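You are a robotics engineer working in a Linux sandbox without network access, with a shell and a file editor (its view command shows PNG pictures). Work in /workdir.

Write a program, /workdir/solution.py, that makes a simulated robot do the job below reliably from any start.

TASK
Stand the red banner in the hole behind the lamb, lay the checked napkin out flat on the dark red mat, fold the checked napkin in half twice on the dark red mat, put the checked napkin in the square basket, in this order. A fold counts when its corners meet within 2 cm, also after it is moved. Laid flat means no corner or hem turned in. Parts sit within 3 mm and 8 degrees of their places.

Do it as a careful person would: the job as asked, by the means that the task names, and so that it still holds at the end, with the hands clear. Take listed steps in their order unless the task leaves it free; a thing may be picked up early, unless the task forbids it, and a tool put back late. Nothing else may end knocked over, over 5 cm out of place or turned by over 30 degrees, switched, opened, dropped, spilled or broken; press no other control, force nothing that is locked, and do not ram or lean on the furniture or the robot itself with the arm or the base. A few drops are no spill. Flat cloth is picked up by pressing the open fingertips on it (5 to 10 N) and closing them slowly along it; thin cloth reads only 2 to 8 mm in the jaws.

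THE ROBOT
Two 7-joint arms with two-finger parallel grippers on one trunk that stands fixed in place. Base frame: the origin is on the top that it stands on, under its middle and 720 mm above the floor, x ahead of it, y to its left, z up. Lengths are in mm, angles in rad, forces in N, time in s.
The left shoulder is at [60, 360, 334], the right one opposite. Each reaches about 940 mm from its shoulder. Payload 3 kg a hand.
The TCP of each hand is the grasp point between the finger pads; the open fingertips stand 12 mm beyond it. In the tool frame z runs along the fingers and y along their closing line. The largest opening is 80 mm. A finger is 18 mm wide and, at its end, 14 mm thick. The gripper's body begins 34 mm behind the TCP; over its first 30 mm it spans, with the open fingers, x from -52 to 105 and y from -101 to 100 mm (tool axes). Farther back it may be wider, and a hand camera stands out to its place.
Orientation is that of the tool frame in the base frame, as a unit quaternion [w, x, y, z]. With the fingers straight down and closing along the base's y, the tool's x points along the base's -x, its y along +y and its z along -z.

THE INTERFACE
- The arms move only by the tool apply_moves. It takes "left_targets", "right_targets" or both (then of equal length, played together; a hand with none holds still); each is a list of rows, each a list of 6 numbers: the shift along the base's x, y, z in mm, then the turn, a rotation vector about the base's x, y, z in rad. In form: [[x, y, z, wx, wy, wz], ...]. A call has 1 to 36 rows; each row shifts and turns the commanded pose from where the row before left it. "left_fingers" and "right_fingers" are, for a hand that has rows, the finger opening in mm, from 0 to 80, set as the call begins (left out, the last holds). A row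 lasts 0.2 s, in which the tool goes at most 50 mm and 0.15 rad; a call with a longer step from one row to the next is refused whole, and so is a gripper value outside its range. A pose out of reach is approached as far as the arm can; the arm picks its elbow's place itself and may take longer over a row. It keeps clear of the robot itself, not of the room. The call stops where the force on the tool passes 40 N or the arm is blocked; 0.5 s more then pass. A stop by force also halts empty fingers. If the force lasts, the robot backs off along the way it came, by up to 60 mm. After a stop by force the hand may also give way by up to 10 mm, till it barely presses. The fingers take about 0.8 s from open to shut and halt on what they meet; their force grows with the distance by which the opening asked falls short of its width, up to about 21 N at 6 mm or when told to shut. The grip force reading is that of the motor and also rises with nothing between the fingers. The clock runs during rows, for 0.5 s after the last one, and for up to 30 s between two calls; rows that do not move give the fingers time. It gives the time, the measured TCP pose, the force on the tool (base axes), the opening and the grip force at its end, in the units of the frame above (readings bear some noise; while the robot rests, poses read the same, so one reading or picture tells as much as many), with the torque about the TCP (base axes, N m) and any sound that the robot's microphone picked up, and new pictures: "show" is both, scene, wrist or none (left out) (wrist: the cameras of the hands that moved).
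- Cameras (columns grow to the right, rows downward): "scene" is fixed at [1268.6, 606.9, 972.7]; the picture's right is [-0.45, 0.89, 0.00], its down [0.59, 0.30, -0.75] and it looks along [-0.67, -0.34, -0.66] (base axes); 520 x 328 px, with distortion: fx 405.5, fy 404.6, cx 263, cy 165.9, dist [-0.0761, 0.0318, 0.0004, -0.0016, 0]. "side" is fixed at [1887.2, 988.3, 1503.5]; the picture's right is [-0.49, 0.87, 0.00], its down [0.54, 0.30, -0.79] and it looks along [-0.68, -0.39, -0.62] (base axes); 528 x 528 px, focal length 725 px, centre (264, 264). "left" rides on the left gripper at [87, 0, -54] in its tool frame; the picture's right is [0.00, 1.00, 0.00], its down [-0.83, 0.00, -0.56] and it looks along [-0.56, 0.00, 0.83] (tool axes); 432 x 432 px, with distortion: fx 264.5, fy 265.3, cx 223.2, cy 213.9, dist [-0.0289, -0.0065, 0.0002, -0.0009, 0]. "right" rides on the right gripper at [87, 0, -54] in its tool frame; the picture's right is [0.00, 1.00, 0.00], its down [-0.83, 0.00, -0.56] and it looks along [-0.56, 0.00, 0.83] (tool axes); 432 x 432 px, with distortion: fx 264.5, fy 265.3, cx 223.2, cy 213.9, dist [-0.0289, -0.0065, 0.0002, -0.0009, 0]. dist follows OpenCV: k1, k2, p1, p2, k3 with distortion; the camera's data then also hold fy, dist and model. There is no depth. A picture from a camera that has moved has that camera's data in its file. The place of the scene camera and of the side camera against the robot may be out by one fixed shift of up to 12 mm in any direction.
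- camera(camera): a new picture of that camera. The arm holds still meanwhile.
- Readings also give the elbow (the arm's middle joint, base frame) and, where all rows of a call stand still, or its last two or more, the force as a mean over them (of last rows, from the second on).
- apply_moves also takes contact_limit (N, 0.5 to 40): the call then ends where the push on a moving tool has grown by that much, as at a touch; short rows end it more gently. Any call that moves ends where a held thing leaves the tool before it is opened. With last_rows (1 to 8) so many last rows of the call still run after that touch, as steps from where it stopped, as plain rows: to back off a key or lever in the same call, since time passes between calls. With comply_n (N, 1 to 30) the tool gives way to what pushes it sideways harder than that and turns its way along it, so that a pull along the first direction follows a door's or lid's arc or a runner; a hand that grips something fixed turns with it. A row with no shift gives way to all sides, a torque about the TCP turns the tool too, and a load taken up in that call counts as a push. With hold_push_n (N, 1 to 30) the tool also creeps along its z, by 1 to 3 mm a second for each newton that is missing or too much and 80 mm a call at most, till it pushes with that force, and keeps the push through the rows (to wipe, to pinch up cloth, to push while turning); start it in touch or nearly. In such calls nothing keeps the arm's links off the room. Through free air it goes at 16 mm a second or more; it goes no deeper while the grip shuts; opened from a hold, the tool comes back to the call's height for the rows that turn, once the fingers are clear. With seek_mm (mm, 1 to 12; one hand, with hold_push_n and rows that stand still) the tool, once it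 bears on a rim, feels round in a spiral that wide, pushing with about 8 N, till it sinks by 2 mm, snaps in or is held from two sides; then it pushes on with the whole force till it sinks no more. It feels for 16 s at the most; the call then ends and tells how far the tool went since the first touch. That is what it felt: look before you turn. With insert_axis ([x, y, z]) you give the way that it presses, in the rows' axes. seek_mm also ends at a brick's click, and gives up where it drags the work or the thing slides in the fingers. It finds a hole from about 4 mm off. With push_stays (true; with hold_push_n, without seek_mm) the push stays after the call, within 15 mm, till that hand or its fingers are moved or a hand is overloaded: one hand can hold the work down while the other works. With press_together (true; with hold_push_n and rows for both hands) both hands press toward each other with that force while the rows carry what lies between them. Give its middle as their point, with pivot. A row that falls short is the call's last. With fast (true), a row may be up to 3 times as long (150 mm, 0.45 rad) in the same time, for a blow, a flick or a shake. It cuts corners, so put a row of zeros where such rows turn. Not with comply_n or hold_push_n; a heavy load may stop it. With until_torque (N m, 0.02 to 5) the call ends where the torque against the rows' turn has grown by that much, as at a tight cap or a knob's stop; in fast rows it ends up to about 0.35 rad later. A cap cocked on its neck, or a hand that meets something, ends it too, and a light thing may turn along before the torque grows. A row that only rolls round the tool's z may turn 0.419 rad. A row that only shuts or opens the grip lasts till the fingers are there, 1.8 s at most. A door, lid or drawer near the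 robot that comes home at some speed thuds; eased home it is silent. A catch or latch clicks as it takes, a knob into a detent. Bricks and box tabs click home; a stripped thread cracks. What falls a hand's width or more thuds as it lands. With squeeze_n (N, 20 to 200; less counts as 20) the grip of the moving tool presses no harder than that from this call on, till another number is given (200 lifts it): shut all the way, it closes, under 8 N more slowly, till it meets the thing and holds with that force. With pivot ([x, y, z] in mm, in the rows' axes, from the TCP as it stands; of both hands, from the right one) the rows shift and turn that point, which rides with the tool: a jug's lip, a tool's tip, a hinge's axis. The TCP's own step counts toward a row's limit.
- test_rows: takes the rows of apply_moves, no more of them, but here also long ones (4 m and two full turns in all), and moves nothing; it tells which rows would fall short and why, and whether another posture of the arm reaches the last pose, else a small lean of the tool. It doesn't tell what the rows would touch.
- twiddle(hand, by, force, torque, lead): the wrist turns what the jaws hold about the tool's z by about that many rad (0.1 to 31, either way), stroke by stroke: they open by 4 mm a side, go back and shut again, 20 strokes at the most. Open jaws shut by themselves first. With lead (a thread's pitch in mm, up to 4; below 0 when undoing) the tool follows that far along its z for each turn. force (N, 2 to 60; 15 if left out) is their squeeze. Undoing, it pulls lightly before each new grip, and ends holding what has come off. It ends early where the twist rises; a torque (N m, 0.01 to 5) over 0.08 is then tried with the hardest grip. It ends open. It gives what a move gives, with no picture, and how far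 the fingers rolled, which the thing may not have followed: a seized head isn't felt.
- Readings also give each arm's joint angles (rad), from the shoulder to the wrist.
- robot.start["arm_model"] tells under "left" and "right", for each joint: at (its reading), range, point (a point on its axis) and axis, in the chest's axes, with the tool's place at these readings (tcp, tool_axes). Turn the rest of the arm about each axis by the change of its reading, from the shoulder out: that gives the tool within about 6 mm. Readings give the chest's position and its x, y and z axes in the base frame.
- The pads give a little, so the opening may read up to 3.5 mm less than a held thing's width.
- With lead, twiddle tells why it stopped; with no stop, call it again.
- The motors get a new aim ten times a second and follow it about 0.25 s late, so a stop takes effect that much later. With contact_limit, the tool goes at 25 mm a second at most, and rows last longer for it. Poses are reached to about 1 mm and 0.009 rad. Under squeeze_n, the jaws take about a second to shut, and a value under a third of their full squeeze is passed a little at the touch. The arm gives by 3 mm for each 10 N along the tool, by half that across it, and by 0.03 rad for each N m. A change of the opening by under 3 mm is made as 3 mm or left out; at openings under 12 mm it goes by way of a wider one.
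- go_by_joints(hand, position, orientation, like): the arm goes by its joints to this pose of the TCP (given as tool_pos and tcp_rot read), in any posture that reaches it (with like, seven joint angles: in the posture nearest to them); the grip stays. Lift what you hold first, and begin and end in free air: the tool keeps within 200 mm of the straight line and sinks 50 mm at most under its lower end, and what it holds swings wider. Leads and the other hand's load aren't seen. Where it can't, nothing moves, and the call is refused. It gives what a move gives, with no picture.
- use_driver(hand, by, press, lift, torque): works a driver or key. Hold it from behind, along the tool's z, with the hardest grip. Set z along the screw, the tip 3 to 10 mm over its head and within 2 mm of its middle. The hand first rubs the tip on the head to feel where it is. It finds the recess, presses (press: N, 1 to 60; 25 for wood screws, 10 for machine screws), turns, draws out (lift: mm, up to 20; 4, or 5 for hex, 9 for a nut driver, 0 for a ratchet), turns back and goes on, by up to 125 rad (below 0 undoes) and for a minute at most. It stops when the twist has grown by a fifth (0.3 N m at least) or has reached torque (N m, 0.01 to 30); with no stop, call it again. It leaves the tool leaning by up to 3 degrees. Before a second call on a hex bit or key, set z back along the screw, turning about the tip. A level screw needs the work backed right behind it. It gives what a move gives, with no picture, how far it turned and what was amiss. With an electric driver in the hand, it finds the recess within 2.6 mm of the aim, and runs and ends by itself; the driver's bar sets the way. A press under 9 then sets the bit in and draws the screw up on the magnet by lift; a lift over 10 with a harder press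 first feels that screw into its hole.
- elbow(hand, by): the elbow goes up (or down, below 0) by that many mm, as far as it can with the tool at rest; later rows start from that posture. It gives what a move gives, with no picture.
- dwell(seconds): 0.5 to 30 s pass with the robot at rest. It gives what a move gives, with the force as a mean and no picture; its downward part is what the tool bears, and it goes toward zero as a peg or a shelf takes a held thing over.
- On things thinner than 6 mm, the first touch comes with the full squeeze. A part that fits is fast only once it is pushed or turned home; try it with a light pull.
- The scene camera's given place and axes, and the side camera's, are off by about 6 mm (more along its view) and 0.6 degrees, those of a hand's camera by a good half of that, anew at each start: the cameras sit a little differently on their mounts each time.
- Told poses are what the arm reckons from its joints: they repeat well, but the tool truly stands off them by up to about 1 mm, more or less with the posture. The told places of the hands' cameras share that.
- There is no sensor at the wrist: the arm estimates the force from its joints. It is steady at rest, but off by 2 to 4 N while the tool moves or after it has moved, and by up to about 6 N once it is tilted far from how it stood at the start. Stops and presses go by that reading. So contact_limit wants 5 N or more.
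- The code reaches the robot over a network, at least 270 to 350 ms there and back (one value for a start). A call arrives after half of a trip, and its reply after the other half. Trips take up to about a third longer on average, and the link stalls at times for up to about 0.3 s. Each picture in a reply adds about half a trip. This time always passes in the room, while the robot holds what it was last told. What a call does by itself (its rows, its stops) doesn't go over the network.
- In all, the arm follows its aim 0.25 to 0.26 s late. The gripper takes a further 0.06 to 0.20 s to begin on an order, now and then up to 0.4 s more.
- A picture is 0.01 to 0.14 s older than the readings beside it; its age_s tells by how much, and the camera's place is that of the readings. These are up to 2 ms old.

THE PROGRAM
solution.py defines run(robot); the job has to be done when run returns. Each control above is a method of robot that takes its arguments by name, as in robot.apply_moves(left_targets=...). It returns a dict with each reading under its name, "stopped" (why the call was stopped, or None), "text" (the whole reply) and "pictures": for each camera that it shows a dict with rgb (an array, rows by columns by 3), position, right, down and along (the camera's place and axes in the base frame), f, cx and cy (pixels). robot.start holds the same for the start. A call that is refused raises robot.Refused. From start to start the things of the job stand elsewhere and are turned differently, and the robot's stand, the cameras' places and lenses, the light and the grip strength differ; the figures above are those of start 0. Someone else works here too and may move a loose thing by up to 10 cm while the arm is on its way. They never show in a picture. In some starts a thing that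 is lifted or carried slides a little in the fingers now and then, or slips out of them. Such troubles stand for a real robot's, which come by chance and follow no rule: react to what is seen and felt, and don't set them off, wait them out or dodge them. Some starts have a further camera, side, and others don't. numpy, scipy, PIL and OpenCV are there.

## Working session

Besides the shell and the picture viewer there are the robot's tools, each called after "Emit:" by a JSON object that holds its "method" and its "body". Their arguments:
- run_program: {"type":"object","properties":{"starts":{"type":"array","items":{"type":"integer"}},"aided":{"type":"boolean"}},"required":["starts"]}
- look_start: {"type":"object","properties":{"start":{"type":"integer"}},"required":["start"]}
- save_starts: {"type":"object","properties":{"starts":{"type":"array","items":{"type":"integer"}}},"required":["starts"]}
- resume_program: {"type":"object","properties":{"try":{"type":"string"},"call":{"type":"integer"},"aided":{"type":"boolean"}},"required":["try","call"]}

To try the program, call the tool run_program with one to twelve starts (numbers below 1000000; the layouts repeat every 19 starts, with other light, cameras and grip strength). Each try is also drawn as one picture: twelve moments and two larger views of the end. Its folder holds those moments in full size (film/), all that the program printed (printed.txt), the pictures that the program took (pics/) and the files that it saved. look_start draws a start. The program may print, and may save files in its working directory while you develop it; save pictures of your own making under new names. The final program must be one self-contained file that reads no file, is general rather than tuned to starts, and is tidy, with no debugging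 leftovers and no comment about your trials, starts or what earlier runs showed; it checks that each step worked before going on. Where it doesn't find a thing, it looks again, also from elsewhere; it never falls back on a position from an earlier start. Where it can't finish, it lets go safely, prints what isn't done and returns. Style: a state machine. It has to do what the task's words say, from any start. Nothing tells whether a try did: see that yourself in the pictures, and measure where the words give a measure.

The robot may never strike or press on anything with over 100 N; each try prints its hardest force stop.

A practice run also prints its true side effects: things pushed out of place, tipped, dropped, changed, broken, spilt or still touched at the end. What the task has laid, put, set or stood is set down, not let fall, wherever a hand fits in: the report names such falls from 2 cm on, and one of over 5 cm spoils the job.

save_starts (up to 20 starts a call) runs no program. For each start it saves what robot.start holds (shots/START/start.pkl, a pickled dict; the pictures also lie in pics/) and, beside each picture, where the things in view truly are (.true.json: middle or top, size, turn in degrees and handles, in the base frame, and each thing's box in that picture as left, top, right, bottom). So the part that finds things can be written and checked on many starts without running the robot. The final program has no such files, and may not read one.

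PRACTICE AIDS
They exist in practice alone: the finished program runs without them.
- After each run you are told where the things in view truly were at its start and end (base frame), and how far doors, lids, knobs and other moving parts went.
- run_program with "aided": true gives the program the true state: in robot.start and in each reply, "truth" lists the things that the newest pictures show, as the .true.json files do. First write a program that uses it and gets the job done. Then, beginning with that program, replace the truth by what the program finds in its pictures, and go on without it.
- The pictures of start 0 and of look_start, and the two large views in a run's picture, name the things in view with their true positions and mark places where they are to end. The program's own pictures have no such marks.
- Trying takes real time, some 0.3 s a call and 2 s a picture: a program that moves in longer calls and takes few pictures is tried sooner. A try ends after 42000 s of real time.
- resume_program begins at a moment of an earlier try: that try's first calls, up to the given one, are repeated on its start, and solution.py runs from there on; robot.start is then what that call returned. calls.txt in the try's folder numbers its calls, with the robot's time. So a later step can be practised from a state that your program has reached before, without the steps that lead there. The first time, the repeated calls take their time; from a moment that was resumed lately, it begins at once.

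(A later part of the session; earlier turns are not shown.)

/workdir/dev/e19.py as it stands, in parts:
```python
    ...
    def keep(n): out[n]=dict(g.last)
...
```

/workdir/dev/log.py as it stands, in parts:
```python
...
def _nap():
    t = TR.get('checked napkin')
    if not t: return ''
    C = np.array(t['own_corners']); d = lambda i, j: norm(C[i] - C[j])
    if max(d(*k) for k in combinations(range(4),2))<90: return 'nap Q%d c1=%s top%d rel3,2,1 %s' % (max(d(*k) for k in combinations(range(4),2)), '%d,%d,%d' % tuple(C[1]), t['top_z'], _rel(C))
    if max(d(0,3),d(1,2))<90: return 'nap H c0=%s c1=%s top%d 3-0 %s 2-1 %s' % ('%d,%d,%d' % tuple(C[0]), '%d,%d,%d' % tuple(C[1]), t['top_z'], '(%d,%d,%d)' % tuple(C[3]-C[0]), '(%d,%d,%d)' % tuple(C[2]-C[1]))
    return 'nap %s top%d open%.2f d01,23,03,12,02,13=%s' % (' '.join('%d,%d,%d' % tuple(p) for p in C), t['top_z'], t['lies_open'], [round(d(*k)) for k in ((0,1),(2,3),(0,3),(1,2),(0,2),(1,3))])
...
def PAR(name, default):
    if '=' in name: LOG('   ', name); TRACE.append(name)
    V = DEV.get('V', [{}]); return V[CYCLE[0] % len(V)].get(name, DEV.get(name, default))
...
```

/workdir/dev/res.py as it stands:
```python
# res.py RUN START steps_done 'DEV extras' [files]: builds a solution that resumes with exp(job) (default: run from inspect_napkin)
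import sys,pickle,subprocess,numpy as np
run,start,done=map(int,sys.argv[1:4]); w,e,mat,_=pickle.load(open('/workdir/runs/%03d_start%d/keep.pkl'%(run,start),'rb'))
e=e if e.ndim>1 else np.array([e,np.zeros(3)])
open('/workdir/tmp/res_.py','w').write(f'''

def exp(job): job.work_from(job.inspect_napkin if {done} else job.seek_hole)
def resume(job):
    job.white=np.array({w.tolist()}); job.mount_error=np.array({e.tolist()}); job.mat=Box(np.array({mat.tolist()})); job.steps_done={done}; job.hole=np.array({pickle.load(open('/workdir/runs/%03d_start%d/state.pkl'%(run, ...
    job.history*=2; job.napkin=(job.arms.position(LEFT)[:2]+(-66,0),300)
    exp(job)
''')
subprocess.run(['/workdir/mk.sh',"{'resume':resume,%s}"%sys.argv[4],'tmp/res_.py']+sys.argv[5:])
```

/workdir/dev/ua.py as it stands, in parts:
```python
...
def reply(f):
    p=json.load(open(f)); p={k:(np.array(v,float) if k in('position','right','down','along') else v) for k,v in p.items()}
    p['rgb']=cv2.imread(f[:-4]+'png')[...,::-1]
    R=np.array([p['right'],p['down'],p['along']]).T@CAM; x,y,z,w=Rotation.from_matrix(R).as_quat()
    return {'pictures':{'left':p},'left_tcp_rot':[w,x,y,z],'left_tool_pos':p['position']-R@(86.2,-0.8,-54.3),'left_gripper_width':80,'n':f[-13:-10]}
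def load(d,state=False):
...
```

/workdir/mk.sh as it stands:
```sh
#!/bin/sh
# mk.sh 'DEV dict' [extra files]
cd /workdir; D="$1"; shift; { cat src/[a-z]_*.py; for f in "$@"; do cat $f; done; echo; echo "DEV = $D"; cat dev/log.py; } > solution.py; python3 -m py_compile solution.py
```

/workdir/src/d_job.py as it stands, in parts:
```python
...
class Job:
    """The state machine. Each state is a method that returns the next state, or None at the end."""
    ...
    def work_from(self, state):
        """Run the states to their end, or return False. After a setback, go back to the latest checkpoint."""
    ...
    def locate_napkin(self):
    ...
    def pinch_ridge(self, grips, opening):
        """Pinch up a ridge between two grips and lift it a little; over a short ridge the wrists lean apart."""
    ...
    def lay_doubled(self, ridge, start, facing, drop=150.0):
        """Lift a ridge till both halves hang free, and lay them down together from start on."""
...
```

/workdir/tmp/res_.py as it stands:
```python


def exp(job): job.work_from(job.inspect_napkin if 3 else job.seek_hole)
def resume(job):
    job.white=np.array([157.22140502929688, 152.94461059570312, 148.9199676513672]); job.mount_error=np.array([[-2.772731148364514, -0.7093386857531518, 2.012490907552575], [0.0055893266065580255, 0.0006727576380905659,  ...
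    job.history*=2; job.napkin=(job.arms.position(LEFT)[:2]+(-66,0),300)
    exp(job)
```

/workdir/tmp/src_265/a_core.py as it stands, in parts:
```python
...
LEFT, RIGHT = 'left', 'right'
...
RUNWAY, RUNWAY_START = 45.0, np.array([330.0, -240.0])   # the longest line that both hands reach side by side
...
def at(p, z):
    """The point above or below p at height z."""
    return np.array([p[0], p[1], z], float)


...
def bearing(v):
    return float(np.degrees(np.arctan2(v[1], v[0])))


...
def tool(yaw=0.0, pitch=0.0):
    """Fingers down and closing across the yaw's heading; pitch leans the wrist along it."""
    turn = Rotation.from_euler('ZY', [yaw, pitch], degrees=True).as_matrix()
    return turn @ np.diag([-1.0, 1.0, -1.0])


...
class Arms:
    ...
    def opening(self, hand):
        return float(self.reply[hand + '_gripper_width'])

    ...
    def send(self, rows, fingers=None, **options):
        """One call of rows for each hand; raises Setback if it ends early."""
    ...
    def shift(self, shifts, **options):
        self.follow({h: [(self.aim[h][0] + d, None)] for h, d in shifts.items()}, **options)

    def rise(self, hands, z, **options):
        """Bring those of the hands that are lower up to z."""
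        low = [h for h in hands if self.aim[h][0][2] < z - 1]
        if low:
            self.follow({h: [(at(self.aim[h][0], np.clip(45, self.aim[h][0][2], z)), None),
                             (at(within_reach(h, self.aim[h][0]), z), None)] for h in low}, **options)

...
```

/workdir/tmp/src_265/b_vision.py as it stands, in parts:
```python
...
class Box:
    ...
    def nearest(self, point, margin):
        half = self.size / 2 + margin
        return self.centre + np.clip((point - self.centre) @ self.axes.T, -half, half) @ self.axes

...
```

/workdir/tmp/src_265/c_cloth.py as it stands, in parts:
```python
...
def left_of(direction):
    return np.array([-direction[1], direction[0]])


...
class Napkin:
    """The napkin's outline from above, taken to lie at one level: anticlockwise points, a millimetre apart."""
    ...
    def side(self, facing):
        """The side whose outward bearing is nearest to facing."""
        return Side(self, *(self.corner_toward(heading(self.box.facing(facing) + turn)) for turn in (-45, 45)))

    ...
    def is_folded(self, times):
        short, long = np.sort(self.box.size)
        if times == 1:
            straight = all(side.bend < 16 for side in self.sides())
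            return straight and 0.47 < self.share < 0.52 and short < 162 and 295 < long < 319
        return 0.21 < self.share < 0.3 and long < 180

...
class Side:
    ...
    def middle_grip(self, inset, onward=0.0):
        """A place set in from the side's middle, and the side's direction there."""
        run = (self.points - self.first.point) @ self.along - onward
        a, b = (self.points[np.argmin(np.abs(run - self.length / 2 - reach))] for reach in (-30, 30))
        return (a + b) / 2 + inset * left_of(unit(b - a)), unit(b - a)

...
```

Emit:
{"method": "resume_program", "body": {"try": "268_start555", "call": 119, "aided": true}}

```text
start 555: the program ran to its end; ended at 427 s after 18 calls; force stops 0; side effects: none; picture: runs/271_start555/film.png
truly, at the start (base frame, mm): plaster lamb middle [275.0, 246.0, 40.0], turned 169.0 degrees; easter banner middle [432.0, 209.0, 73.0], turned -103.0 degrees; checked napkin middle [599.0, 322.0, 11.0], its own corners [[504.0, 440.0, 1.0], [507.0, 224.0, 1.0], [690.0, 192.0, 1.0], [683.0, 427.0, 1.0]], 48% lying open; dark red mat top [438.0, -153.0, 4.0], turned -91.0 degrees; square basket top [361.0, 413.0, 5.0], turned -90.0 degrees; square basket middle [361.0, 413.0, 15.0], turned -90.0 degrees; white egg middle [546.0, 742.0, 71.0], turned 0.0 degrees; banner block middle [438.0, 236.0, 12.0], turned -103.0 degrees; dark red mat middle [438.0, -153.0, 2.0], turned -91.0 degrees; white egg middle [494.0, 794.0, 71.0], turned 0.0 degrees; dye bowl middle [290.0, 750.0, 80.0], turned 0.0 degrees; boiled egg tray middle [520.0, 820.0, 50.0], turned 90.0 degrees
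truly, at the end (base frame, mm): plaster lamb middle [275.0, 246.0, 40.0], turned 169.0 degrees; easter banner middle [344.0, 227.0, 71.0], turned -24.0 degrees; checked napkin middle [467.0, -140.0, 8.0], its own corners [[377.0, -194.0, 5.0], [371.0, -131.0, 5.0], [360.0, -134.0, 5.0], [377.0, -182.0, 5.0]], 31% lying open; dark red mat top [438.0, -153.0, 4.0], turned -91.0 degrees; square basket top [361.0, 413.0, 5.0], turned -90.0 degrees; dark red mat middle [438.0, -153.0, 2.0], turned -91.0 degrees; banner block middle [437.0, 235.0, 12.0], turned -102.0 degrees
dragged w45.8 622,9,8 616,7,8 320,12,7 324,6,5 top18 open0.51 d01,23,03,12,02,13=[6, 7, 298, 296, 302, 292]
width 152.8 lifted w1.9 616,-12,8 598,-8,7 340,11,5 333,-3,5 top35 open0.46 d01,23,03,12,02,13=[18, 16, 283, 259, 277, 265]
laid w28.0 Q63 c1=371,-131,5 top24 rel3,2,1 (8,8,0)(30,54,0)(40,49,0)
t=426 real 157
```

```bash
cd /workdir && cat > dev/vd.py <<'EOF'
import cv2,numpy as np,glob,sys
ims=[]
for a in sys.argv[1:]:
    d,lo,hi=a.split(':')
    for f in sorted(glob.glob(f'/workdir/runs/{d}/pics/*_left.png'))[int(lo):int(hi) or None]:
        im=cv2.resize(cv2.imread(f)[215:365,113:333],None,fx=2.4,fy=2.4,interpolation=cv2.INTER_CUBIC)
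        im=(255*(im/255.)**.7).astype(np.uint8); cv2.putText(im,d[:3]+' '+f[-12:-9],(3,14),0,.5,(0,255,255)); ims.append(im)
ims+=[ims[0]*0]*(-len(ims)%3)
cv2.imwrite('/workdir/tmp/m.png',np.vstack([np.hstack(ims[i:i+3]) for i in range(0,len(ims),3)]))
EOF
python3 dev/vd.py 270_start555:-11:-7 271_start555:-3:-1
```

```text
(no output)
```

View /workdir/tmp/m.png

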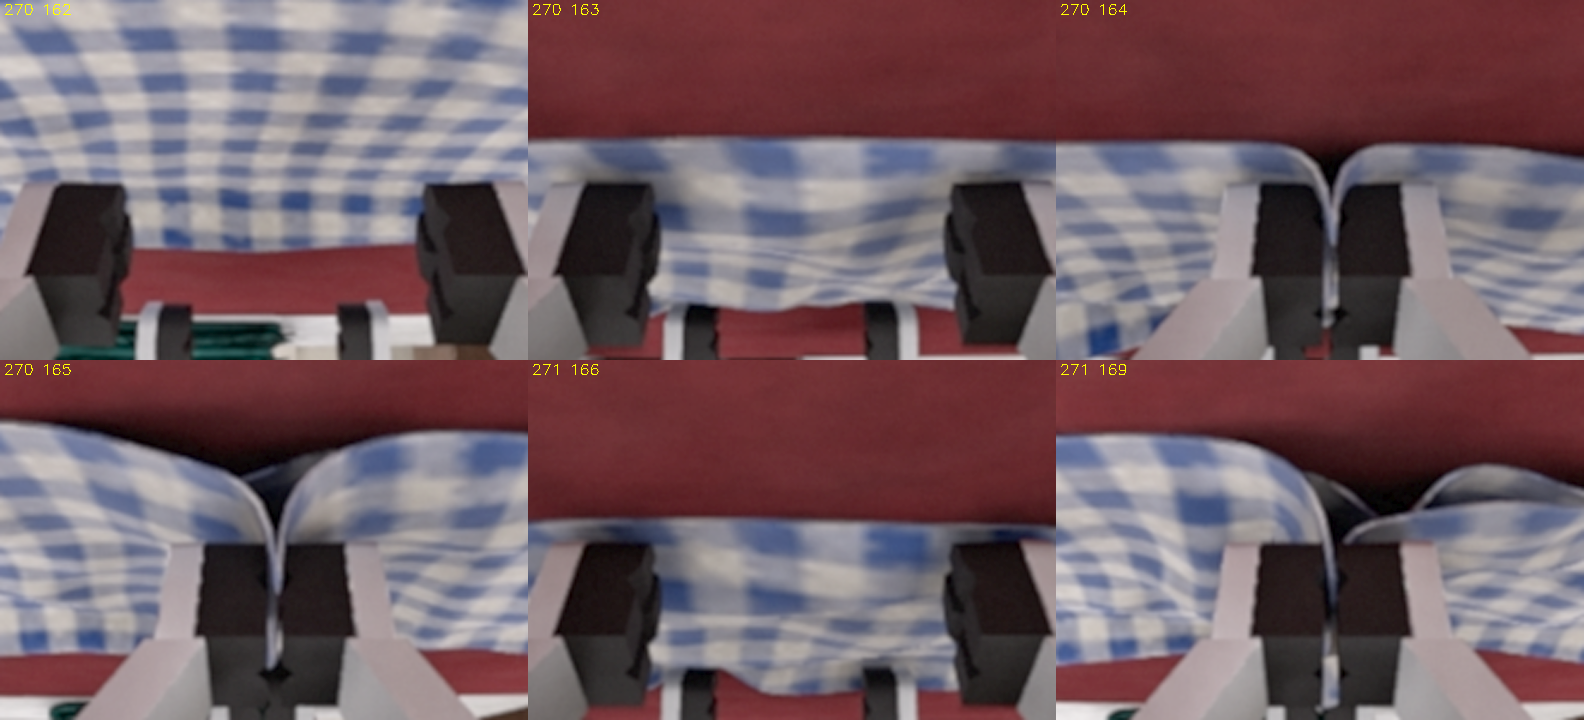

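```bash
cd /workdir && cat > dev/x101.py <<'EOF'

def say(job, tag):
    job.arms.send({LEFT: [np.zeros(6)] * 2}, show='both'); print(tag, 'w%.1f' % job.arms.opening(LEFT), job.arms.reply['left_wrist_force'], _nap()[4:])
def exp(job):
    self = job; arms = job.arms; job.locate_napkin()
    hems, crease = self.napkin.side(90), self.napkin.side(-90); inward = left_of(hems.along)
    width = (crease.middle_grip(0)[0] - hems.middle_grip(0)[0]) @ inward
    grip, _ = hems.middle_grip(PAR('in', 4), 1); drag = PAR('drag', 0)
    opposite = grip + (124 + drag) * inward + 3 * hems.along
    _press = Job.press
    def press(self, poses, *a, **k):
        _press(self, poses, *a, **k)
        arms.shift({LEFT: at(drag * inward, -PAR('more', 0))}, step=0.5); say(job, 'pressed')
    Job.press = press
    ridge = self.pinch_ridge([(grip, hems.along), (opposite, hems.along)], PAR('open', 46)); Job.press = _press
    say(job, 'width %.1f lifted' % width)
    if PAR('go', 1):
        start = self.mat.nearest(RUNWAY_START, -45)
        self.lay_doubled(ridge, start, RUNWAY); say(job, 'laid')
EOF
python3 dev/res.py 268 555 3 "'in':14,'more':1.8" dev/x101.py
```

```text
(no output)
```

Emit:
{"method": "resume_program", "body": {"try": "268_start555", "call": 119, "aided": true}}

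```text
start 555: the program ran to its end; ended at 430 s after 18 calls; force stops 0; side effects: none; picture: runs/272_start555/film.png
truly, at the start (base frame, mm): plaster lamb middle [275.0, 246.0, 40.0], turned 169.0 degrees; easter banner middle [432.0, 209.0, 73.0], turned -103.0 degrees; checked napkin middle [599.0, 322.0, 11.0], its own corners [[504.0, 440.0, 1.0], [507.0, 224.0, 1.0], [690.0, 192.0, 1.0], [683.0, 427.0, 1.0]], 48% lying open; dark red mat top [438.0, -153.0, 4.0], turned -91.0 degrees; square basket top [361.0, 413.0, 5.0], turned -90.0 degrees; square basket middle [361.0, 413.0, 15.0], turned -90.0 degrees; white egg middle [546.0, 742.0, 71.0], turned 0.0 degrees; banner block middle [438.0, 236.0, 12.0], turned -103.0 degrees; dark red mat middle [438.0, -153.0, 2.0], turned -91.0 degrees; white egg middle [494.0, 794.0, 71.0], turned 0.0 degrees; dye bowl middle [290.0, 750.0, 80.0], turned 0.0 degrees; boiled egg tray middle [520.0, 820.0, 50.0], turned 90.0 degrees
truly, at the end (base frame, mm): plaster lamb middle [275.0, 246.0, 40.0], turned 169.0 degrees; easter banner middle [344.0, 227.0, 71.0], turned -24.0 degrees; checked napkin middle [455.0, -158.0, 12.0], its own corners [[420.0, -214.0, 8.0], [350.0, -119.0, 5.0], [341.0, -123.0, 5.0], [414.0, -257.0, 5.0]], 34% lying open; dark red mat top [438.0, -153.0, 4.0], turned -91.0 degrees; square basket top [361.0, 413.0, 5.0], turned -90.0 degrees; dark red mat middle [438.0, -153.0, 2.0], turned -91.0 degrees; banner block middle [437.0, 235.0, 12.0], turned -102.0 degrees
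pressed w45.4 [-2.8, -0.6, 10.7] 621,11,8 616,8,8 319,11,6 324,6,5 top19 open0.52 d01,23,03,12,02,13=[6, 7, 297, 297, 302, 292]
width 153.0 lifted w1.9 [1.3, -0.4, -1.8] 613,9,7 599,10,7 335,18,5 324,-2,5 top32 open0.48 d01,23,03,12,02,13=[14, 23, 289, 264, 278, 275]
laid w28.0 [0.1, 0.0, -1.2] H c0=420,-214,8 c1=350,-119,5 top44 3-0 (-6,-43,-3) 2-1 (-9,-4,0)
t=429 real 144
```

```bash
cd /workdir && python3 dev/res.py 268 555 3 "'in':24,'go':0" dev/x101.py
```

```text
(no output)
```

Emit:
{"method": "resume_program", "body": {"try": "268_start555", "call": 119, "aided": true}}

```text
start 555: the program ran to its end; ended at 409 s after 11 calls; force stops 0; side effects: checked napkin is still touched; picture: runs/273_start555/film.png
truly, at the start (base frame, mm): plaster lamb middle [275.0, 246.0, 40.0], turned 169.0 degrees; easter banner middle [432.0, 209.0, 73.0], turned -103.0 degrees; checked napkin middle [599.0, 322.0, 11.0], its own corners [[504.0, 440.0, 1.0], [507.0, 224.0, 1.0], [690.0, 192.0, 1.0], [683.0, 427.0, 1.0]], 48% lying open; dark red mat top [438.0, -153.0, 4.0], turned -91.0 degrees; square basket top [361.0, 413.0, 5.0], turned -90.0 degrees; square basket middle [361.0, 413.0, 15.0], turned -90.0 degrees; white egg middle [546.0, 742.0, 71.0], turned 0.0 degrees; banner block middle [438.0, 236.0, 12.0], turned -103.0 degrees; dark red mat middle [438.0, -153.0, 2.0], turned -91.0 degrees; white egg middle [494.0, 794.0, 71.0], turned 0.0 degrees; dye bowl middle [290.0, 750.0, 80.0], turned 0.0 degrees; boiled egg tray middle [520.0, 820.0, 50.0], turned 90.0 degrees
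truly, at the end (base frame, mm): plaster lamb middle [275.0, 246.0, 40.0], turned 169.0 degrees; easter banner middle [344.0, 227.0, 71.0], turned -24.0 degrees; checked napkin middle [468.0, -54.0, 11.0], its own corners [[620.0, 1.0, 9.0], [600.0, 8.0, 6.0], [356.0, 37.0, 5.0], [328.0, 6.0, 5.0]], 47% lying open; dark red mat top [438.0, -153.0, 4.0], turned -91.0 degrees; square basket top [361.0, 413.0, 5.0], turned -90.0 degrees; dark red mat middle [438.0, -153.0, 2.0], turned -91.0 degrees; banner block middle [437.0, 235.0, 12.0], turned -102.0 degrees; square basket middle [361.0, 413.0, 15.0], turned -90.0 degrees
pressed w45.9 [0.4, -1.4, 4.5] 623,13,8 617,11,8 318,15,7 323,10,5 top21 open0.52 d01,23,03,12,02,13=[6, 7, 300, 299, 305, 294]
width 153.0 lifted w1.9 [0.7, -1.3, 1.2] 620,1,9 600,8,6 356,37,5 328,6,5 top39 open0.47 d01,23,03,12,02,13=[21, 42, 292, 246, 266, 272]
t=408 real 65
```

```bash
cd /workdir && python3 dev/res.py 268 555 3 "'in':8,'go':0" dev/x101.py
```

```text
(no output)
```

Emit:
{"method": "resume_program", "body": {"try": "268_start555", "call": 119, "aided": true}}

```text
start 555: the program ran to its end; ended at 409 s after 11 calls; force stops 0; side effects: checked napkin is still touched; picture: runs/274_start555/film.png
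truly, at the start (base frame, mm): plaster lamb middle [275.0, 246.0, 40.0], turned 169.0 degrees; easter banner middle [432.0, 209.0, 73.0], turned -103.0 degrees; checked napkin middle [599.0, 322.0, 11.0], its own corners [[504.0, 440.0, 1.0], [507.0, 224.0, 1.0], [690.0, 192.0, 1.0], [683.0, 427.0, 1.0]], 48% lying open; dark red mat top [438.0, -153.0, 4.0], turned -91.0 degrees; square basket top [361.0, 413.0, 5.0], turned -90.0 degrees; square basket middle [361.0, 413.0, 15.0], turned -90.0 degrees; white egg middle [546.0, 742.0, 71.0], turned 0.0 degrees; banner block middle [438.0, 236.0, 12.0], turned -103.0 degrees; dark red mat middle [438.0, -153.0, 2.0], turned -91.0 degrees; white egg middle [494.0, 794.0, 71.0], turned 0.0 degrees; dye bowl middle [290.0, 750.0, 80.0], turned 0.0 degrees; boiled egg tray middle [520.0, 820.0, 50.0], turned 90.0 degrees
truly, at the end (base frame, mm): plaster lamb middle [275.0, 246.0, 40.0], turned 169.0 degrees; easter banner middle [344.0, 227.0, 71.0], turned -24.0 degrees; checked napkin middle [466.0, -60.0, 9.0], its own corners [[612.0, 4.0, 8.0], [595.0, 7.0, 7.0], [340.0, 13.0, 5.0], [332.0, 0.0, 5.0]], 46% lying open; dark red mat top [438.0, -153.0, 4.0], turned -91.0 degrees; square basket top [361.0, 413.0, 5.0], turned -90.0 degrees; dark red mat middle [438.0, -153.0, 2.0], turned -91.0 degrees; banner block middle [437.0, 235.0, 12.0], turned -102.0 degrees; square basket middle [361.0, 413.0, 15.0], turned -90.0 degrees
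pressed w45.8 [-1.1, -1.7, 5.3] 622,9,8 617,7,8 319,14,7 323,8,5 top18 open0.51 d01,23,03,12,02,13=[5, 7, 299, 298, 303, 294]
width 152.9 lifted w1.9 [0.5, -4.0, -0.1] 612,4,8 595,7,7 340,13,5 332,0,5 top35 open0.46 d01,23,03,12,02,13=[17, 15, 280, 255, 272, 263]
t=408 real 81
```

```bash
cd /workdir && python3 dev/res.py 268 555 3 "'in':10,'open':64,'go':0" dev/x101.py
```

```text
(no output)
```

Emit:
{"method": "resume_program", "body": {"try": "268_start555", "call": 119, "aided": true}}

```text
start 555: the program ran to its end; ended at 408 s after 11 calls; force stops 0; side effects: checked napkin is still touched; picture: runs/275_start555/film.png
truly, at the start (base frame, mm): plaster lamb middle [275.0, 246.0, 40.0], turned 169.0 degrees; easter banner middle [432.0, 209.0, 73.0], turned -103.0 degrees; checked napkin middle [599.0, 322.0, 11.0], its own corners [[504.0, 440.0, 1.0], [507.0, 224.0, 1.0], [690.0, 192.0, 1.0], [683.0, 427.0, 1.0]], 48% lying open; dark red mat top [438.0, -153.0, 4.0], turned -91.0 degrees; square basket top [361.0, 413.0, 5.0], turned -90.0 degrees; square basket middle [361.0, 413.0, 15.0], turned -90.0 degrees; white egg middle [546.0, 742.0, 71.0], turned 0.0 degrees; banner block middle [438.0, 236.0, 12.0], turned -103.0 degrees; dark red mat middle [438.0, -153.0, 2.0], turned -91.0 degrees; white egg middle [494.0, 794.0, 71.0], turned 0.0 degrees; dye bowl middle [290.0, 750.0, 80.0], turned 0.0 degrees; boiled egg tray middle [520.0, 820.0, 50.0], turned 90.0 degrees
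truly, at the end (base frame, mm): plaster lamb middle [275.0, 246.0, 40.0], turned 169.0 degrees; easter banner middle [344.0, 227.0, 71.0], turned -24.0 degrees; checked napkin middle [467.0, -59.0, 11.0], its own corners [[601.0, 10.0, 8.0], [586.0, 12.0, 7.0], [349.0, 12.0, 5.0], [334.0, -7.0, 5.0]], 44% lying open; dark red mat top [438.0, -153.0, 4.0], turned -91.0 degrees; square basket top [361.0, 413.0, 5.0], turned -90.0 degrees; dark red mat middle [438.0, -153.0, 2.0], turned -91.0 degrees; banner block middle [437.0, 235.0, 12.0], turned -102.0 degrees; square basket middle [361.0, 413.0, 15.0], turned -90.0 degrees
pressed w63.8 [2.3, -0.8, 3.3] 622,12,8 617,10,8 318,11,6 323,6,5 top19 open0.52 d01,23,03,12,02,13=[5, 7, 299, 299, 304, 294]
width 152.8 lifted w6.1 [0.5, -1.8, -0.8] 601,10,8 586,12,7 349,12,5 334,-7,5 top43 open0.44 d01,23,03,12,02,13=[15, 24, 268, 237, 252, 253]
t=408 real 86
```

```bash
cd /workdir && cat > dev/x102.py <<'EOF'

def say(job, tag):
    job.arms.send({LEFT: [np.zeros(6)] * 2}, show='both'); print(tag, 'w%.1f' % job.arms.opening(LEFT), _nap()[4:])
def sides(self):
    hems, crease = self.napkin.side(90), self.napkin.side(-90); inward = left_of(hems.along)
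    width = (crease.middle_grip(0)[0] - hems.middle_grip(0)[0]) @ inward; print('width %.1f' % width, self.napkin.is_folded(1), '%.3f' % self.napkin.share, _nap()[4:])
    return hems, inward, width
def exp(job):
    self = job; arms = job.arms; job.locate_napkin(); hems, inward, width = sides(job)
    self.press({LEFT: (hems.middle_grip(PAR('at', 6))[0], tool(bearing(inward), -23))}, PAR('wide', 46), depth=PAR('depth', 1))
    arms.shift({LEFT: at(PAR('drag', 20) * inward, 0)}, step=2); say(job, 'dragged')
    arms.rise([LEFT], 50, step=10); say(job, 'up')
    job.locate_napkin(); hems, inward, width = sides(job)
    grip, _ = hems.middle_grip(PAR('in', 4), 1)
    opposite = grip + 124 * inward + 3 * hems.along
    ridge = self.pinch_ridge([(grip, hems.along), (opposite, hems.along)], PAR('open', 46))
    say(job, 'lifted')
    if PAR('go', 1):
        start = self.mat.nearest(RUNWAY_START, -45)
        self.lay_doubled(ridge, start, RUNWAY); say(job, 'laid')
EOF
python3 dev/res.py 268 555 3 "'drag':20" dev/x102.py
```

```text
(no output)
```

Emit:
{"method": "resume_program", "body": {"try": "268_start555", "call": 119, "aided": true}}

```text
start 555: the program ran to its end; ended at 449 s after 26 calls; force stops 0; side effects: none; picture: runs/276_start555/film.png
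truly, at the start (base frame, mm): plaster lamb middle [275.0, 246.0, 40.0], turned 169.0 degrees; easter banner middle [432.0, 209.0, 73.0], turned -103.0 degrees; checked napkin middle [599.0, 322.0, 11.0], its own corners [[504.0, 440.0, 1.0], [507.0, 224.0, 1.0], [690.0, 192.0, 1.0], [683.0, 427.0, 1.0]], 48% lying open; dark red mat top [438.0, -153.0, 4.0], turned -91.0 degrees; square basket top [361.0, 413.0, 5.0], turned -90.0 degrees; square basket middle [361.0, 413.0, 15.0], turned -90.0 degrees; white egg middle [546.0, 742.0, 71.0], turned 0.0 degrees; banner block middle [438.0, 236.0, 12.0], turned -103.0 degrees; dark red mat middle [438.0, -153.0, 2.0], turned -91.0 degrees; white egg middle [494.0, 794.0, 71.0], turned 0.0 degrees; dye bowl middle [290.0, 750.0, 80.0], turned 0.0 degrees; boiled egg tray middle [520.0, 820.0, 50.0], turned 90.0 degrees
truly, at the end (base frame, mm): plaster lamb middle [275.0, 246.0, 40.0], turned 169.0 degrees; easter banner middle [344.0, 227.0, 71.0], turned -24.0 degrees; checked napkin middle [474.0, -150.0, 9.0], its own corners [[397.0, -226.0, 5.0], [379.0, -152.0, 5.0], [365.0, -144.0, 5.0], [392.0, -211.0, 5.0]], 32% lying open; dark red mat top [438.0, -153.0, 4.0], turned -91.0 degrees; square basket top [361.0, 413.0, 5.0], turned -90.0 degrees; dark red mat middle [438.0, -153.0, 2.0], turned -91.0 degrees; banner block middle [437.0, 235.0, 12.0], turned -102.0 degrees
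width 153.2 True 0.500 623,14,8 618,12,8 318,15,7 323,10,5 top20 open0.52 d01,23,03,12,02,13=[5, 7, 300, 300, 305, 295]
dragged w45.8 619,14,5 612,11,7 324,15,5 328,9,5 top24 open0.49 d01,23,03,12,02,13=[8, 7, 291, 288, 295, 284]
up w45.8 620,14,6 614,10,7 321,14,6 325,10,5 top20 open0.51 d01,23,03,12,02,13=[7, 6, 295, 293, 299, 289]
width 147.4 True 0.490 620,14,6 614,10,7 321,14,6 325,10,5 top20 open0.51 d01,23,03,12,02,13=[7, 6, 295, 293, 299, 289]
lifted w2.1 619,-5,8 598,-2,7 339,6,5 330,-8,5 top38 open0.46 d01,23,03,12,02,13=[21, 17, 289, 259, 280, 268]
laid w28.2 Q88 c1=379,-152,5 top29 rel3,2,1 (7,14,0)(35,81,0)(40,65,0)
t=449 real 194
```

```bash
cd /workdir && cat > dev/ve.py <<'EOF'
import cv2,numpy as np,glob,sys
ims=[]
for a in sys.argv[1:]:
    d,lo,hi=a.split(':')
    for f in sorted(glob.glob(f'/workdir/runs/{d}/pics/*_left.png'))[int(lo):int(hi) or None]:
        im=cv2.imread(f); im=(255*(im/255.)**.8).astype(np.uint8); cv2.putText(im,d[:3]+' '+f[-12:-9],(3,14),0,.5,(0,255,255)); ims.append(im)
ims+=[ims[0]*0]*(-len(ims)%3)
cv2.imwrite('/workdir/tmp/m.png',np.vstack([np.hstack(ims[i:i+3]) for i in range(0,len(ims),3)]))
EOF
python3 dev/ve.py 276_start555:-6:0
```

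```text
(no output)
```

View /workdir/tmp/m.png

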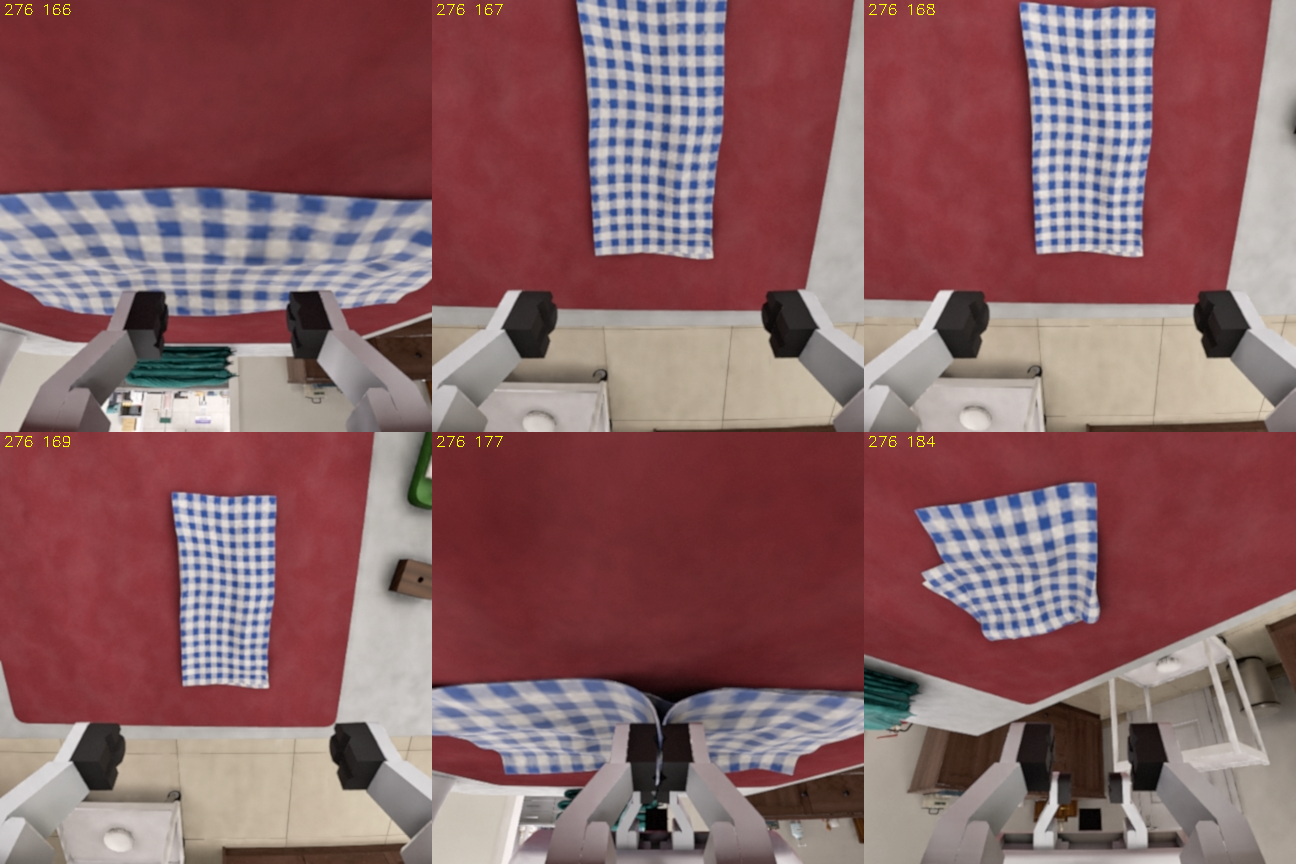

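```bash
cd /workdir && sed -i "s/hems.middle_grip(PAR('in', 4), 1)/hems.middle_grip(PAR('in', 4), PAR('on', 1))/" dev/x101.py && python3 dev/res.py 268 555 3 "'in':6,'on':-3,'go':0" dev/x101.py; for d in runs/26[48]* runs/24[5-9]* runs/25[0-2]* runs/226*; do grep -B6 "== fold_again" $d/log.txt 2>/dev/null | grep " nap " | sed -E "s/.*(3-0.*)/\1/; s/ top.*//" | sed "s/^/${d#runs/} /" | tr '\n' '|'; done | sed 's/_start/_/g; s/  */ /g; s/3-0 //g; s/2-1 //g'
```

```text
264_507 (-6,-7,0) (-4,0,-1)|264_508 (-4,-7,0) (-4,-1,-1)|264_516 (-6,-8,0) (-4,-2,-2)|264_517 (-8,-7,0) (-5,-1,-1)|264_518 (-7,-7,0) (-5,-2,-2)|264_519 (-3,-8,0) (-3,-2,-1)|264_520 (-5,-9,0) (-5,-1,-1)|264_521 (-5,-9,0) (-6,-3,-2)|264_523 (-7,-8,0) (-12,2,-1)|264_527 (-5,-7,0) (-7,1,-1)|264_528 (-6,-7,0) (-5,-1,-1)|264_530 (-8,-8,0) (-11,-1,-1)|268_547 (-8,-7,0) (-4,-2,-1)|268_548 (-2,-8,0) (-3,-1,0)|268_549 (-8,-7,0) (-8,2,-1)|268_550 (-6,-7,0) (-2,-4,-3)|268_551 (-3,-8,0) (-3,1,-1)|268_552 (-5,-7,0) (-5,0,-1)|268_553 (-6,-8,0) (-6,3,-1)|268_554 (-4,-7,0) (-6,-2,-2)|268_555 nap 623,14,8 618,12,8 318,15,7 323,10,5|268_556 (-6,-8,0) (-3,-2,-1)|268_557 (-5,-8,0) (-5,1,-2)|268_558 (-6,-8,0) (-5,0,-1)|245_476 (-5,-7,0) (-3,-1,-3)|245_477 (-6,-8,0) (-5,-3,-2)|245_478 (-5,-8,0) (-3,-2,-2)|245_479 (-5,-7,0) (-2,-3,-2)|245_480 (-6,-10,0) (-6,3,-1)|245_482 (-6,-7,0) (-7,0,-2)|245_483 (-7,-8,0) (-4,0,0)|245_485 (-6,-7,0) (-7,-1,0)|245_486 nap 626,6,5 617,8,9 318,5,5 322,6,5|245_487 (-6,-7,0) (-5,0,-2)|245_500 (-5,-7,0) (-4,-2,-1)|245_503 (-4,-7,0) (-3,-2,0)|248_486 nap 626,6,5 617,8,9 318,5,5 322,6,5|249_486 nap 625,10,5 618,8,9 320,8,8 322,5,5|250_486 nap 625,10,5 618,8,9 320,8,8 322,5,5|251_486 nap 625,10,5 618,8,9 320,8,8 322,5,5|252_486 nap 626,9,5 608,6,10 312,-6,7 322,6,5|226_437 (8,-2,-1) (13,-3,0)|226_437 (5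,-2,-1) (9,-15,0)|
```

Emit:
{"method": "resume_program", "body": {"try": "268_start555", "call": 119, "aided": true}}

```text
start 555: the program ran to its end; ended at 409 s after 11 calls; force stops 0; side effects: checked napkin is still touched; picture: runs/277_start555/film.png
truly, at the start (base frame, mm): plaster lamb middle [275.0, 246.0, 40.0], turned 169.0 degrees; easter banner middle [432.0, 209.0, 73.0], turned -103.0 degrees; checked napkin middle [599.0, 322.0, 11.0], its own corners [[504.0, 440.0, 1.0], [507.0, 224.0, 1.0], [690.0, 192.0, 1.0], [683.0, 427.0, 1.0]], 48% lying open; dark red mat top [438.0, -153.0, 4.0], turned -91.0 degrees; square basket top [361.0, 413.0, 5.0], turned -90.0 degrees; square basket middle [361.0, 413.0, 15.0], turned -90.0 degrees; white egg middle [546.0, 742.0, 71.0], turned 0.0 degrees; banner block middle [438.0, 236.0, 12.0], turned -103.0 degrees; dark red mat middle [438.0, -153.0, 2.0], turned -91.0 degrees; white egg middle [494.0, 794.0, 71.0], turned 0.0 degrees; dye bowl middle [290.0, 750.0, 80.0], turned 0.0 degrees; boiled egg tray middle [520.0, 820.0, 50.0], turned 90.0 degrees
truly, at the end (base frame, mm): plaster lamb middle [275.0, 246.0, 40.0], turned 169.0 degrees; easter banner middle [344.0, 227.0, 71.0], turned -24.0 degrees; checked napkin middle [468.0, -62.0, 9.0], its own corners [[622.0, -13.0, 7.0], [602.0, -3.0, 7.0], [345.0, 15.0, 5.0], [332.0, 4.0, 5.0]], 47% lying open; dark red mat top [438.0, -153.0, 4.0], turned -91.0 degrees; square basket top [361.0, 413.0, 5.0], turned -90.0 degrees; dark red mat middle [438.0, -153.0, 2.0], turned -91.0 degrees; banner block middle [437.0, 235.0, 12.0], turned -102.0 degrees; square basket middle [361.0, 413.0, 15.0], turned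 -90.0 degrees
pressed w45.8 [0.0, 0.9, 5.1] 623,14,8 618,12,8 318,13,7 323,8,5 top20 open0.52 d01,23,03,12,02,13=[5, 7, 300, 300, 305, 295]
width 152.8 lifted w1.9 [1.3, -1.7, 0.0] 622,-13,7 602,-3,7 345,15,5 332,4,5 top35 open0.47 d01,23,03,12,02,13=[22, 17, 291, 258, 278, 270]
t=408 real 74
```

```bash
cd /workdir && python3 dev/res.py 268 555 3 "'in':6,'open':53,'go':0" dev/x101.py
```

```text
(no output)
```

Emit:
{"method": "resume_program", "body": {"try": "268_start555", "call": 119, "aided": true}}

```text
start 555: the program ran to its end; ended at 409 s after 11 calls; force stops 0; side effects: checked napkin is still touched; picture: runs/278_start555/film.png
truly, at the start (base frame, mm): plaster lamb middle [275.0, 246.0, 40.0], turned 169.0 degrees; easter banner middle [432.0, 209.0, 73.0], turned -103.0 degrees; checked napkin middle [599.0, 322.0, 11.0], its own corners [[504.0, 440.0, 1.0], [507.0, 224.0, 1.0], [690.0, 192.0, 1.0], [683.0, 427.0, 1.0]], 48% lying open; dark red mat top [438.0, -153.0, 4.0], turned -91.0 degrees; square basket top [361.0, 413.0, 5.0], turned -90.0 degrees; square basket middle [361.0, 413.0, 15.0], turned -90.0 degrees; white egg middle [546.0, 742.0, 71.0], turned 0.0 degrees; banner block middle [438.0, 236.0, 12.0], turned -103.0 degrees; dark red mat middle [438.0, -153.0, 2.0], turned -91.0 degrees; white egg middle [494.0, 794.0, 71.0], turned 0.0 degrees; dye bowl middle [290.0, 750.0, 80.0], turned 0.0 degrees; boiled egg tray middle [520.0, 820.0, 50.0], turned 90.0 degrees
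truly, at the end (base frame, mm): plaster lamb middle [275.0, 246.0, 40.0], turned 169.0 degrees; easter banner middle [344.0, 227.0, 71.0], turned -24.0 degrees; checked napkin middle [467.0, -60.0, 10.0], its own corners [[618.0, -1.0, 9.0], [596.0, 7.0, 6.0], [341.0, 15.0, 5.0], [333.0, 3.0, 5.0]], 47% lying open; dark red mat top [438.0, -153.0, 4.0], turned -91.0 degrees; square basket top [361.0, 413.0, 5.0], turned -90.0 degrees; dark red mat middle [438.0, -153.0, 2.0], turned -91.0 degrees; banner block middle [437.0, 235.0, 12.0], turned -102.0 degrees; square basket middle [361.0, 413.0, 15.0], turned -90.0 degrees
pressed w53.0 [1.0, 1.2, 5.3] 623,14,8 618,12,8 319,15,7 323,10,5 top18 open0.52 d01,23,03,12,02,13=[5, 7, 300, 299, 304, 295]
width 153.0 lifted w2.2 [0.5, -2.6, -0.4] 618,-1,9 596,7,6 341,15,5 333,3,5 top40 open0.47 d01,23,03,12,02,13=[24, 14, 285, 255, 277, 263]
t=408 real 80
```

```bash
cd /workdir && cat > dev/x103.py <<'EOF'

_best = Napkin.best_hem
Napkin.best_hem = lambda self, facing: _best(self, 0 if self.share > 0.85 else facing)
def exp(job):
    job.trailing = 180; job.work_from(job.inspect_napkin)
EOF
python3 dev/res.py 268 555 1 "'stop':{'inspect_basket':1,'shake_out_napkin':1}" dev/x103.py; grep -E "==|nap|seen" runs/245_start486/log.txt | sed -n 10,30p | cut -c1-170
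```

```text
== fetch_napkin after call 24
== inspect_napkin after call 31
      nap 621,6,5 497,-34,5 368,-287,5 592,-292,5 top28 open0.77 d01,23,03,12,02,13=[130, 224, 299, 284, 387, 275]
   seen share 0.732 box [249. 312.] sides [(300, 6, 92, 4), (205, 9, 78, 3), (300, 27, 93, 1), (227, 9, 97, -6)] corners [[591.0, -294.0], [623.0, 5.0], [418.0, 10.0], [3
== spread_napkin after call 34
== inspect_napkin after call 49
      nap 626,54,5 331,42,5 359,-246,5 628,-247,5 top17 open0.97 d01,23,03,12,02,13=[295, 269, 301, 289, 402, 414]
   seen share 0.943 box [300. 311.] sides [(301, 8, 88, 4), (296, 10, 82, 4), (288, 16, 84, 3), (276, 12, 116, 1)] corners [[628.0, -249.0], [628.0, 52.0], [332.0, 43.0],
== smooth_napkin after call 51
== inspect_napkin after call 57
      nap 639,57,5 342,26,5 388,-261,5 658,-245,5 top17 open1.00 d01,23,03,12,02,13=[299, 270, 303, 291, 405, 416]
   seen share 0.949 box [303. 312.] sides [(304, 9, 89, 4), (298, 14, 73, 3), (288, 17, 83, 3), (279, 13, 117, 1)] corners [[658.0, -247.0], [639.0, 57.0], [342.0, 27.0],
== tidy_top_corner after call 59
== inspect_napkin after call 70
      nap 636,58,5 343,25,5 386,-260,5 656,-243,5 top17 open0.98 d01,23,03,12,02,13=[295, 271, 302, 288, 405, 412]
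   seen share 0.943 box [301. 312.] sides [(303, 9, 91, 5), (295, 11, 71, 2), (283, 17, 93, 3), (277, 13, 117, 1)] corners [[655.0, -244.0], [638.0, 58.0], [344.0, 23.0],
== spread_napkin after call 72
== inspect_napkin after call 84
      nap 583,-65,6 401,40,5 362,-211,5 630,-221,5 top31 open0.75 d01,23,03,12,02,13=[210, 268, 163, 254, 265, 347]
   seen share 0.723 box [290. 272.] sides [(257, 30, 86, 5), (171, 14, 122, -14), (234, 35, 166, 8), (279, 16, 116, 0)] corners [[630.0, -223.0], [552.0, 22.0], [381.0, 2
== spread_napkin after call 87
```

Emit:
{"method": "resume_program", "body": {"try": "268_start555", "call": 71, "aided": true}}

```text
start 555: the program ran to its end; ended at 725 s after 154 calls; force stops 0; side effects: none; picture: runs/279_start555/film.png
truly, at the start (base frame, mm): plaster lamb middle [275.0, 246.0, 40.0], turned 169.0 degrees; easter banner middle [432.0, 209.0, 73.0], turned -103.0 degrees; checked napkin middle [599.0, 322.0, 11.0], its own corners [[504.0, 440.0, 1.0], [507.0, 224.0, 1.0], [690.0, 192.0, 1.0], [683.0, 427.0, 1.0]], 48% lying open; dark red mat top [438.0, -153.0, 4.0], turned -91.0 degrees; square basket top [361.0, 413.0, 5.0], turned -90.0 degrees; square basket middle [361.0, 413.0, 15.0], turned -90.0 degrees; white egg middle [546.0, 742.0, 71.0], turned 0.0 degrees; banner block middle [438.0, 236.0, 12.0], turned -103.0 degrees; dark red mat middle [438.0, -153.0, 2.0], turned -91.0 degrees; white egg middle [494.0, 794.0, 71.0], turned 0.0 degrees; dye bowl middle [290.0, 750.0, 80.0], turned 0.0 degrees; boiled egg tray middle [520.0, 820.0, 50.0], turned 90.0 degrees
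truly, at the end (base frame, mm): plaster lamb middle [275.0, 246.0, 40.0], turned 169.0 degrees; easter banner middle [344.0, 227.0, 71.0], turned -24.0 degrees; checked napkin middle [470.0, -148.0, 12.0], its own corners [[433.0, -220.0, 5.0], [373.0, -141.0, 5.0], [358.0, -129.0, 5.0], [399.0, -236.0, 5.0]], 34% lying open; dark red mat top [438.0, -153.0, 4.0], turned -91.0 degrees; square basket top [361.0, 413.0, 5.0], turned -90.0 degrees; dark red mat middle [438.0, -153.0, 2.0], turned -91.0 degrees; small t-shirt middle [369.0, -584.0, 52.0], its own corners (two of the hem, then the upper outer ends) [[479.0, -559.0, 55.0], [476.0, -634.0, 49.0], [397.0, -651.0, 51.0], [400.0, -521.0, 52.0]], the middle of its top edge [480.0, -582.0, 51.0], 29% lying open; folded t-shirt middle [376.0, -582.0, 31.0], turned -89.0 degrees; folded t-shirt middle [387.0, -589.0, 10.0], turned -91.0 degrees; banner block middle [437.0, 235.0, 12.0], turned -102.0 degrees
[0.95] spre [0.92] smoo [0.93] spre Ul Ur [0.90] smoo [0.90] spre [0.91] smoo [0.92] spre Ul [0.97] smoo [1.00] tidy [1.00] fold [0.52/4,6] fold [0.34/19,38(-35,13,0)(11,117,0)(13,98,0)] t=725 real 874
```

```bash
cd /workdir && grep -E "== [stf]|nap " runs/279_start555/log.txt | cut -c1-130; cat > dev/vf.py <<'EOF'
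# the last picture of each inspection
import sys,pickle,cv2,numpy as np
ims=[]
for d in sys.argv[1:]:
    K=pickle.load(open(f'/workdir/runs/{d}/keep.pkl','rb'))[3]
    for i,(n,s,q) in enumerate(K):
        if s=='inspect_napkin' and (i+1==len(K) or K[i+1][0]>n+2 or K[i+1][1]!=s):
            im=q['pictures']['left']['rgb'][:300,60:390,::-1].copy(); cv2.putText(im,f'{d[:3]} #{n}',(3,14),0,.5,(0,255,255)); ims.append(im)
ims=ims[:15]; ims+=[ims[0]*0]*(-len(ims)%5)
cv2.imwrite('/workdir/tmp/m.png',np.vstack([np.hstack(ims[i:i+5]) for i in range(0,len(ims),5)]))
EOF
python3 dev/vf.py 279_start555
```

```text
      nap 642,56,5 366,-20,5 416,-303,6 676,-243,5 top21 open0.95 d01,23,03,12,02,13=[286, 267, 301, 287, 424, 382]
== spread_napkin after call 2
      nap 637,44,5 346,-14,5 403,-303,6 657,-242,5 top31 open0.92 d01,23,03,12,02,13=[297, 261, 287, 295, 419, 386]
== smooth_napkin after call 20
      nap 647,53,5 357,-18,5 422,-304,6 678,-238,5 top29 open0.93 d01,23,03,12,02,13=[299, 264, 293, 293, 422, 389]
== spread_napkin after call 28
      nap 630,48,5 335,14,5 367,-279,6 567,-242,5 top28 open0.90 d01,23,03,12,02,13=[297, 203, 297, 295, 420, 345]
== smooth_napkin after call 49
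      nap 644,52,5 364,-38,5 450,-320,6 642,-238,5 top25 open0.90 d01,23,03,12,02,13=[294, 209, 290, 295, 420, 342]
== spread_napkin after call 58
      nap 631,53,5 343,-13,5 407,-302,5 610,-234,5 top27 open0.91 d01,23,03,12,02,13=[295, 214, 288, 296, 420, 347]
== smooth_napkin after call 76
      nap 644,61,5 364,-35,5 459,-314,5 657,-225,5 top25 open0.92 d01,23,03,12,02,13=[296, 217, 286, 295, 418, 349]
== spread_napkin after call 84
      nap 606,-251,5 646,41,6 348,72,5 327,-222,5 top18 open0.97 d01,23,03,12,02,13=[295, 295, 281, 300, 413, 413]
== smooth_napkin after call 104
      nap 642,-255,5 656,46,6 356,62,5 346,-229,5 top13 open1.00 d01,23,03,12,02,13=[301, 291, 297, 300, 427, 414]
== tidy_top_corner after call 112
      nap 639,-250,5 650,50,6 353,65,5 344,-226,5 top12 open1.00 d01,23,03,12,02,13=[300, 291, 296, 297, 425, 412]
== fold_once after call 125
      nap 624,15,5 618,15,7 321,13,5 323,9,5 top20 open0.52 d01,23,03,12,02,13=[6, 4, 301, 297, 303, 295]
== fold_again after call 140
      nap H c0=433,-220,5 c1=373,-141,5 top32 3-0 (-34,-16,0) 2-1 (-15,12,0)
```

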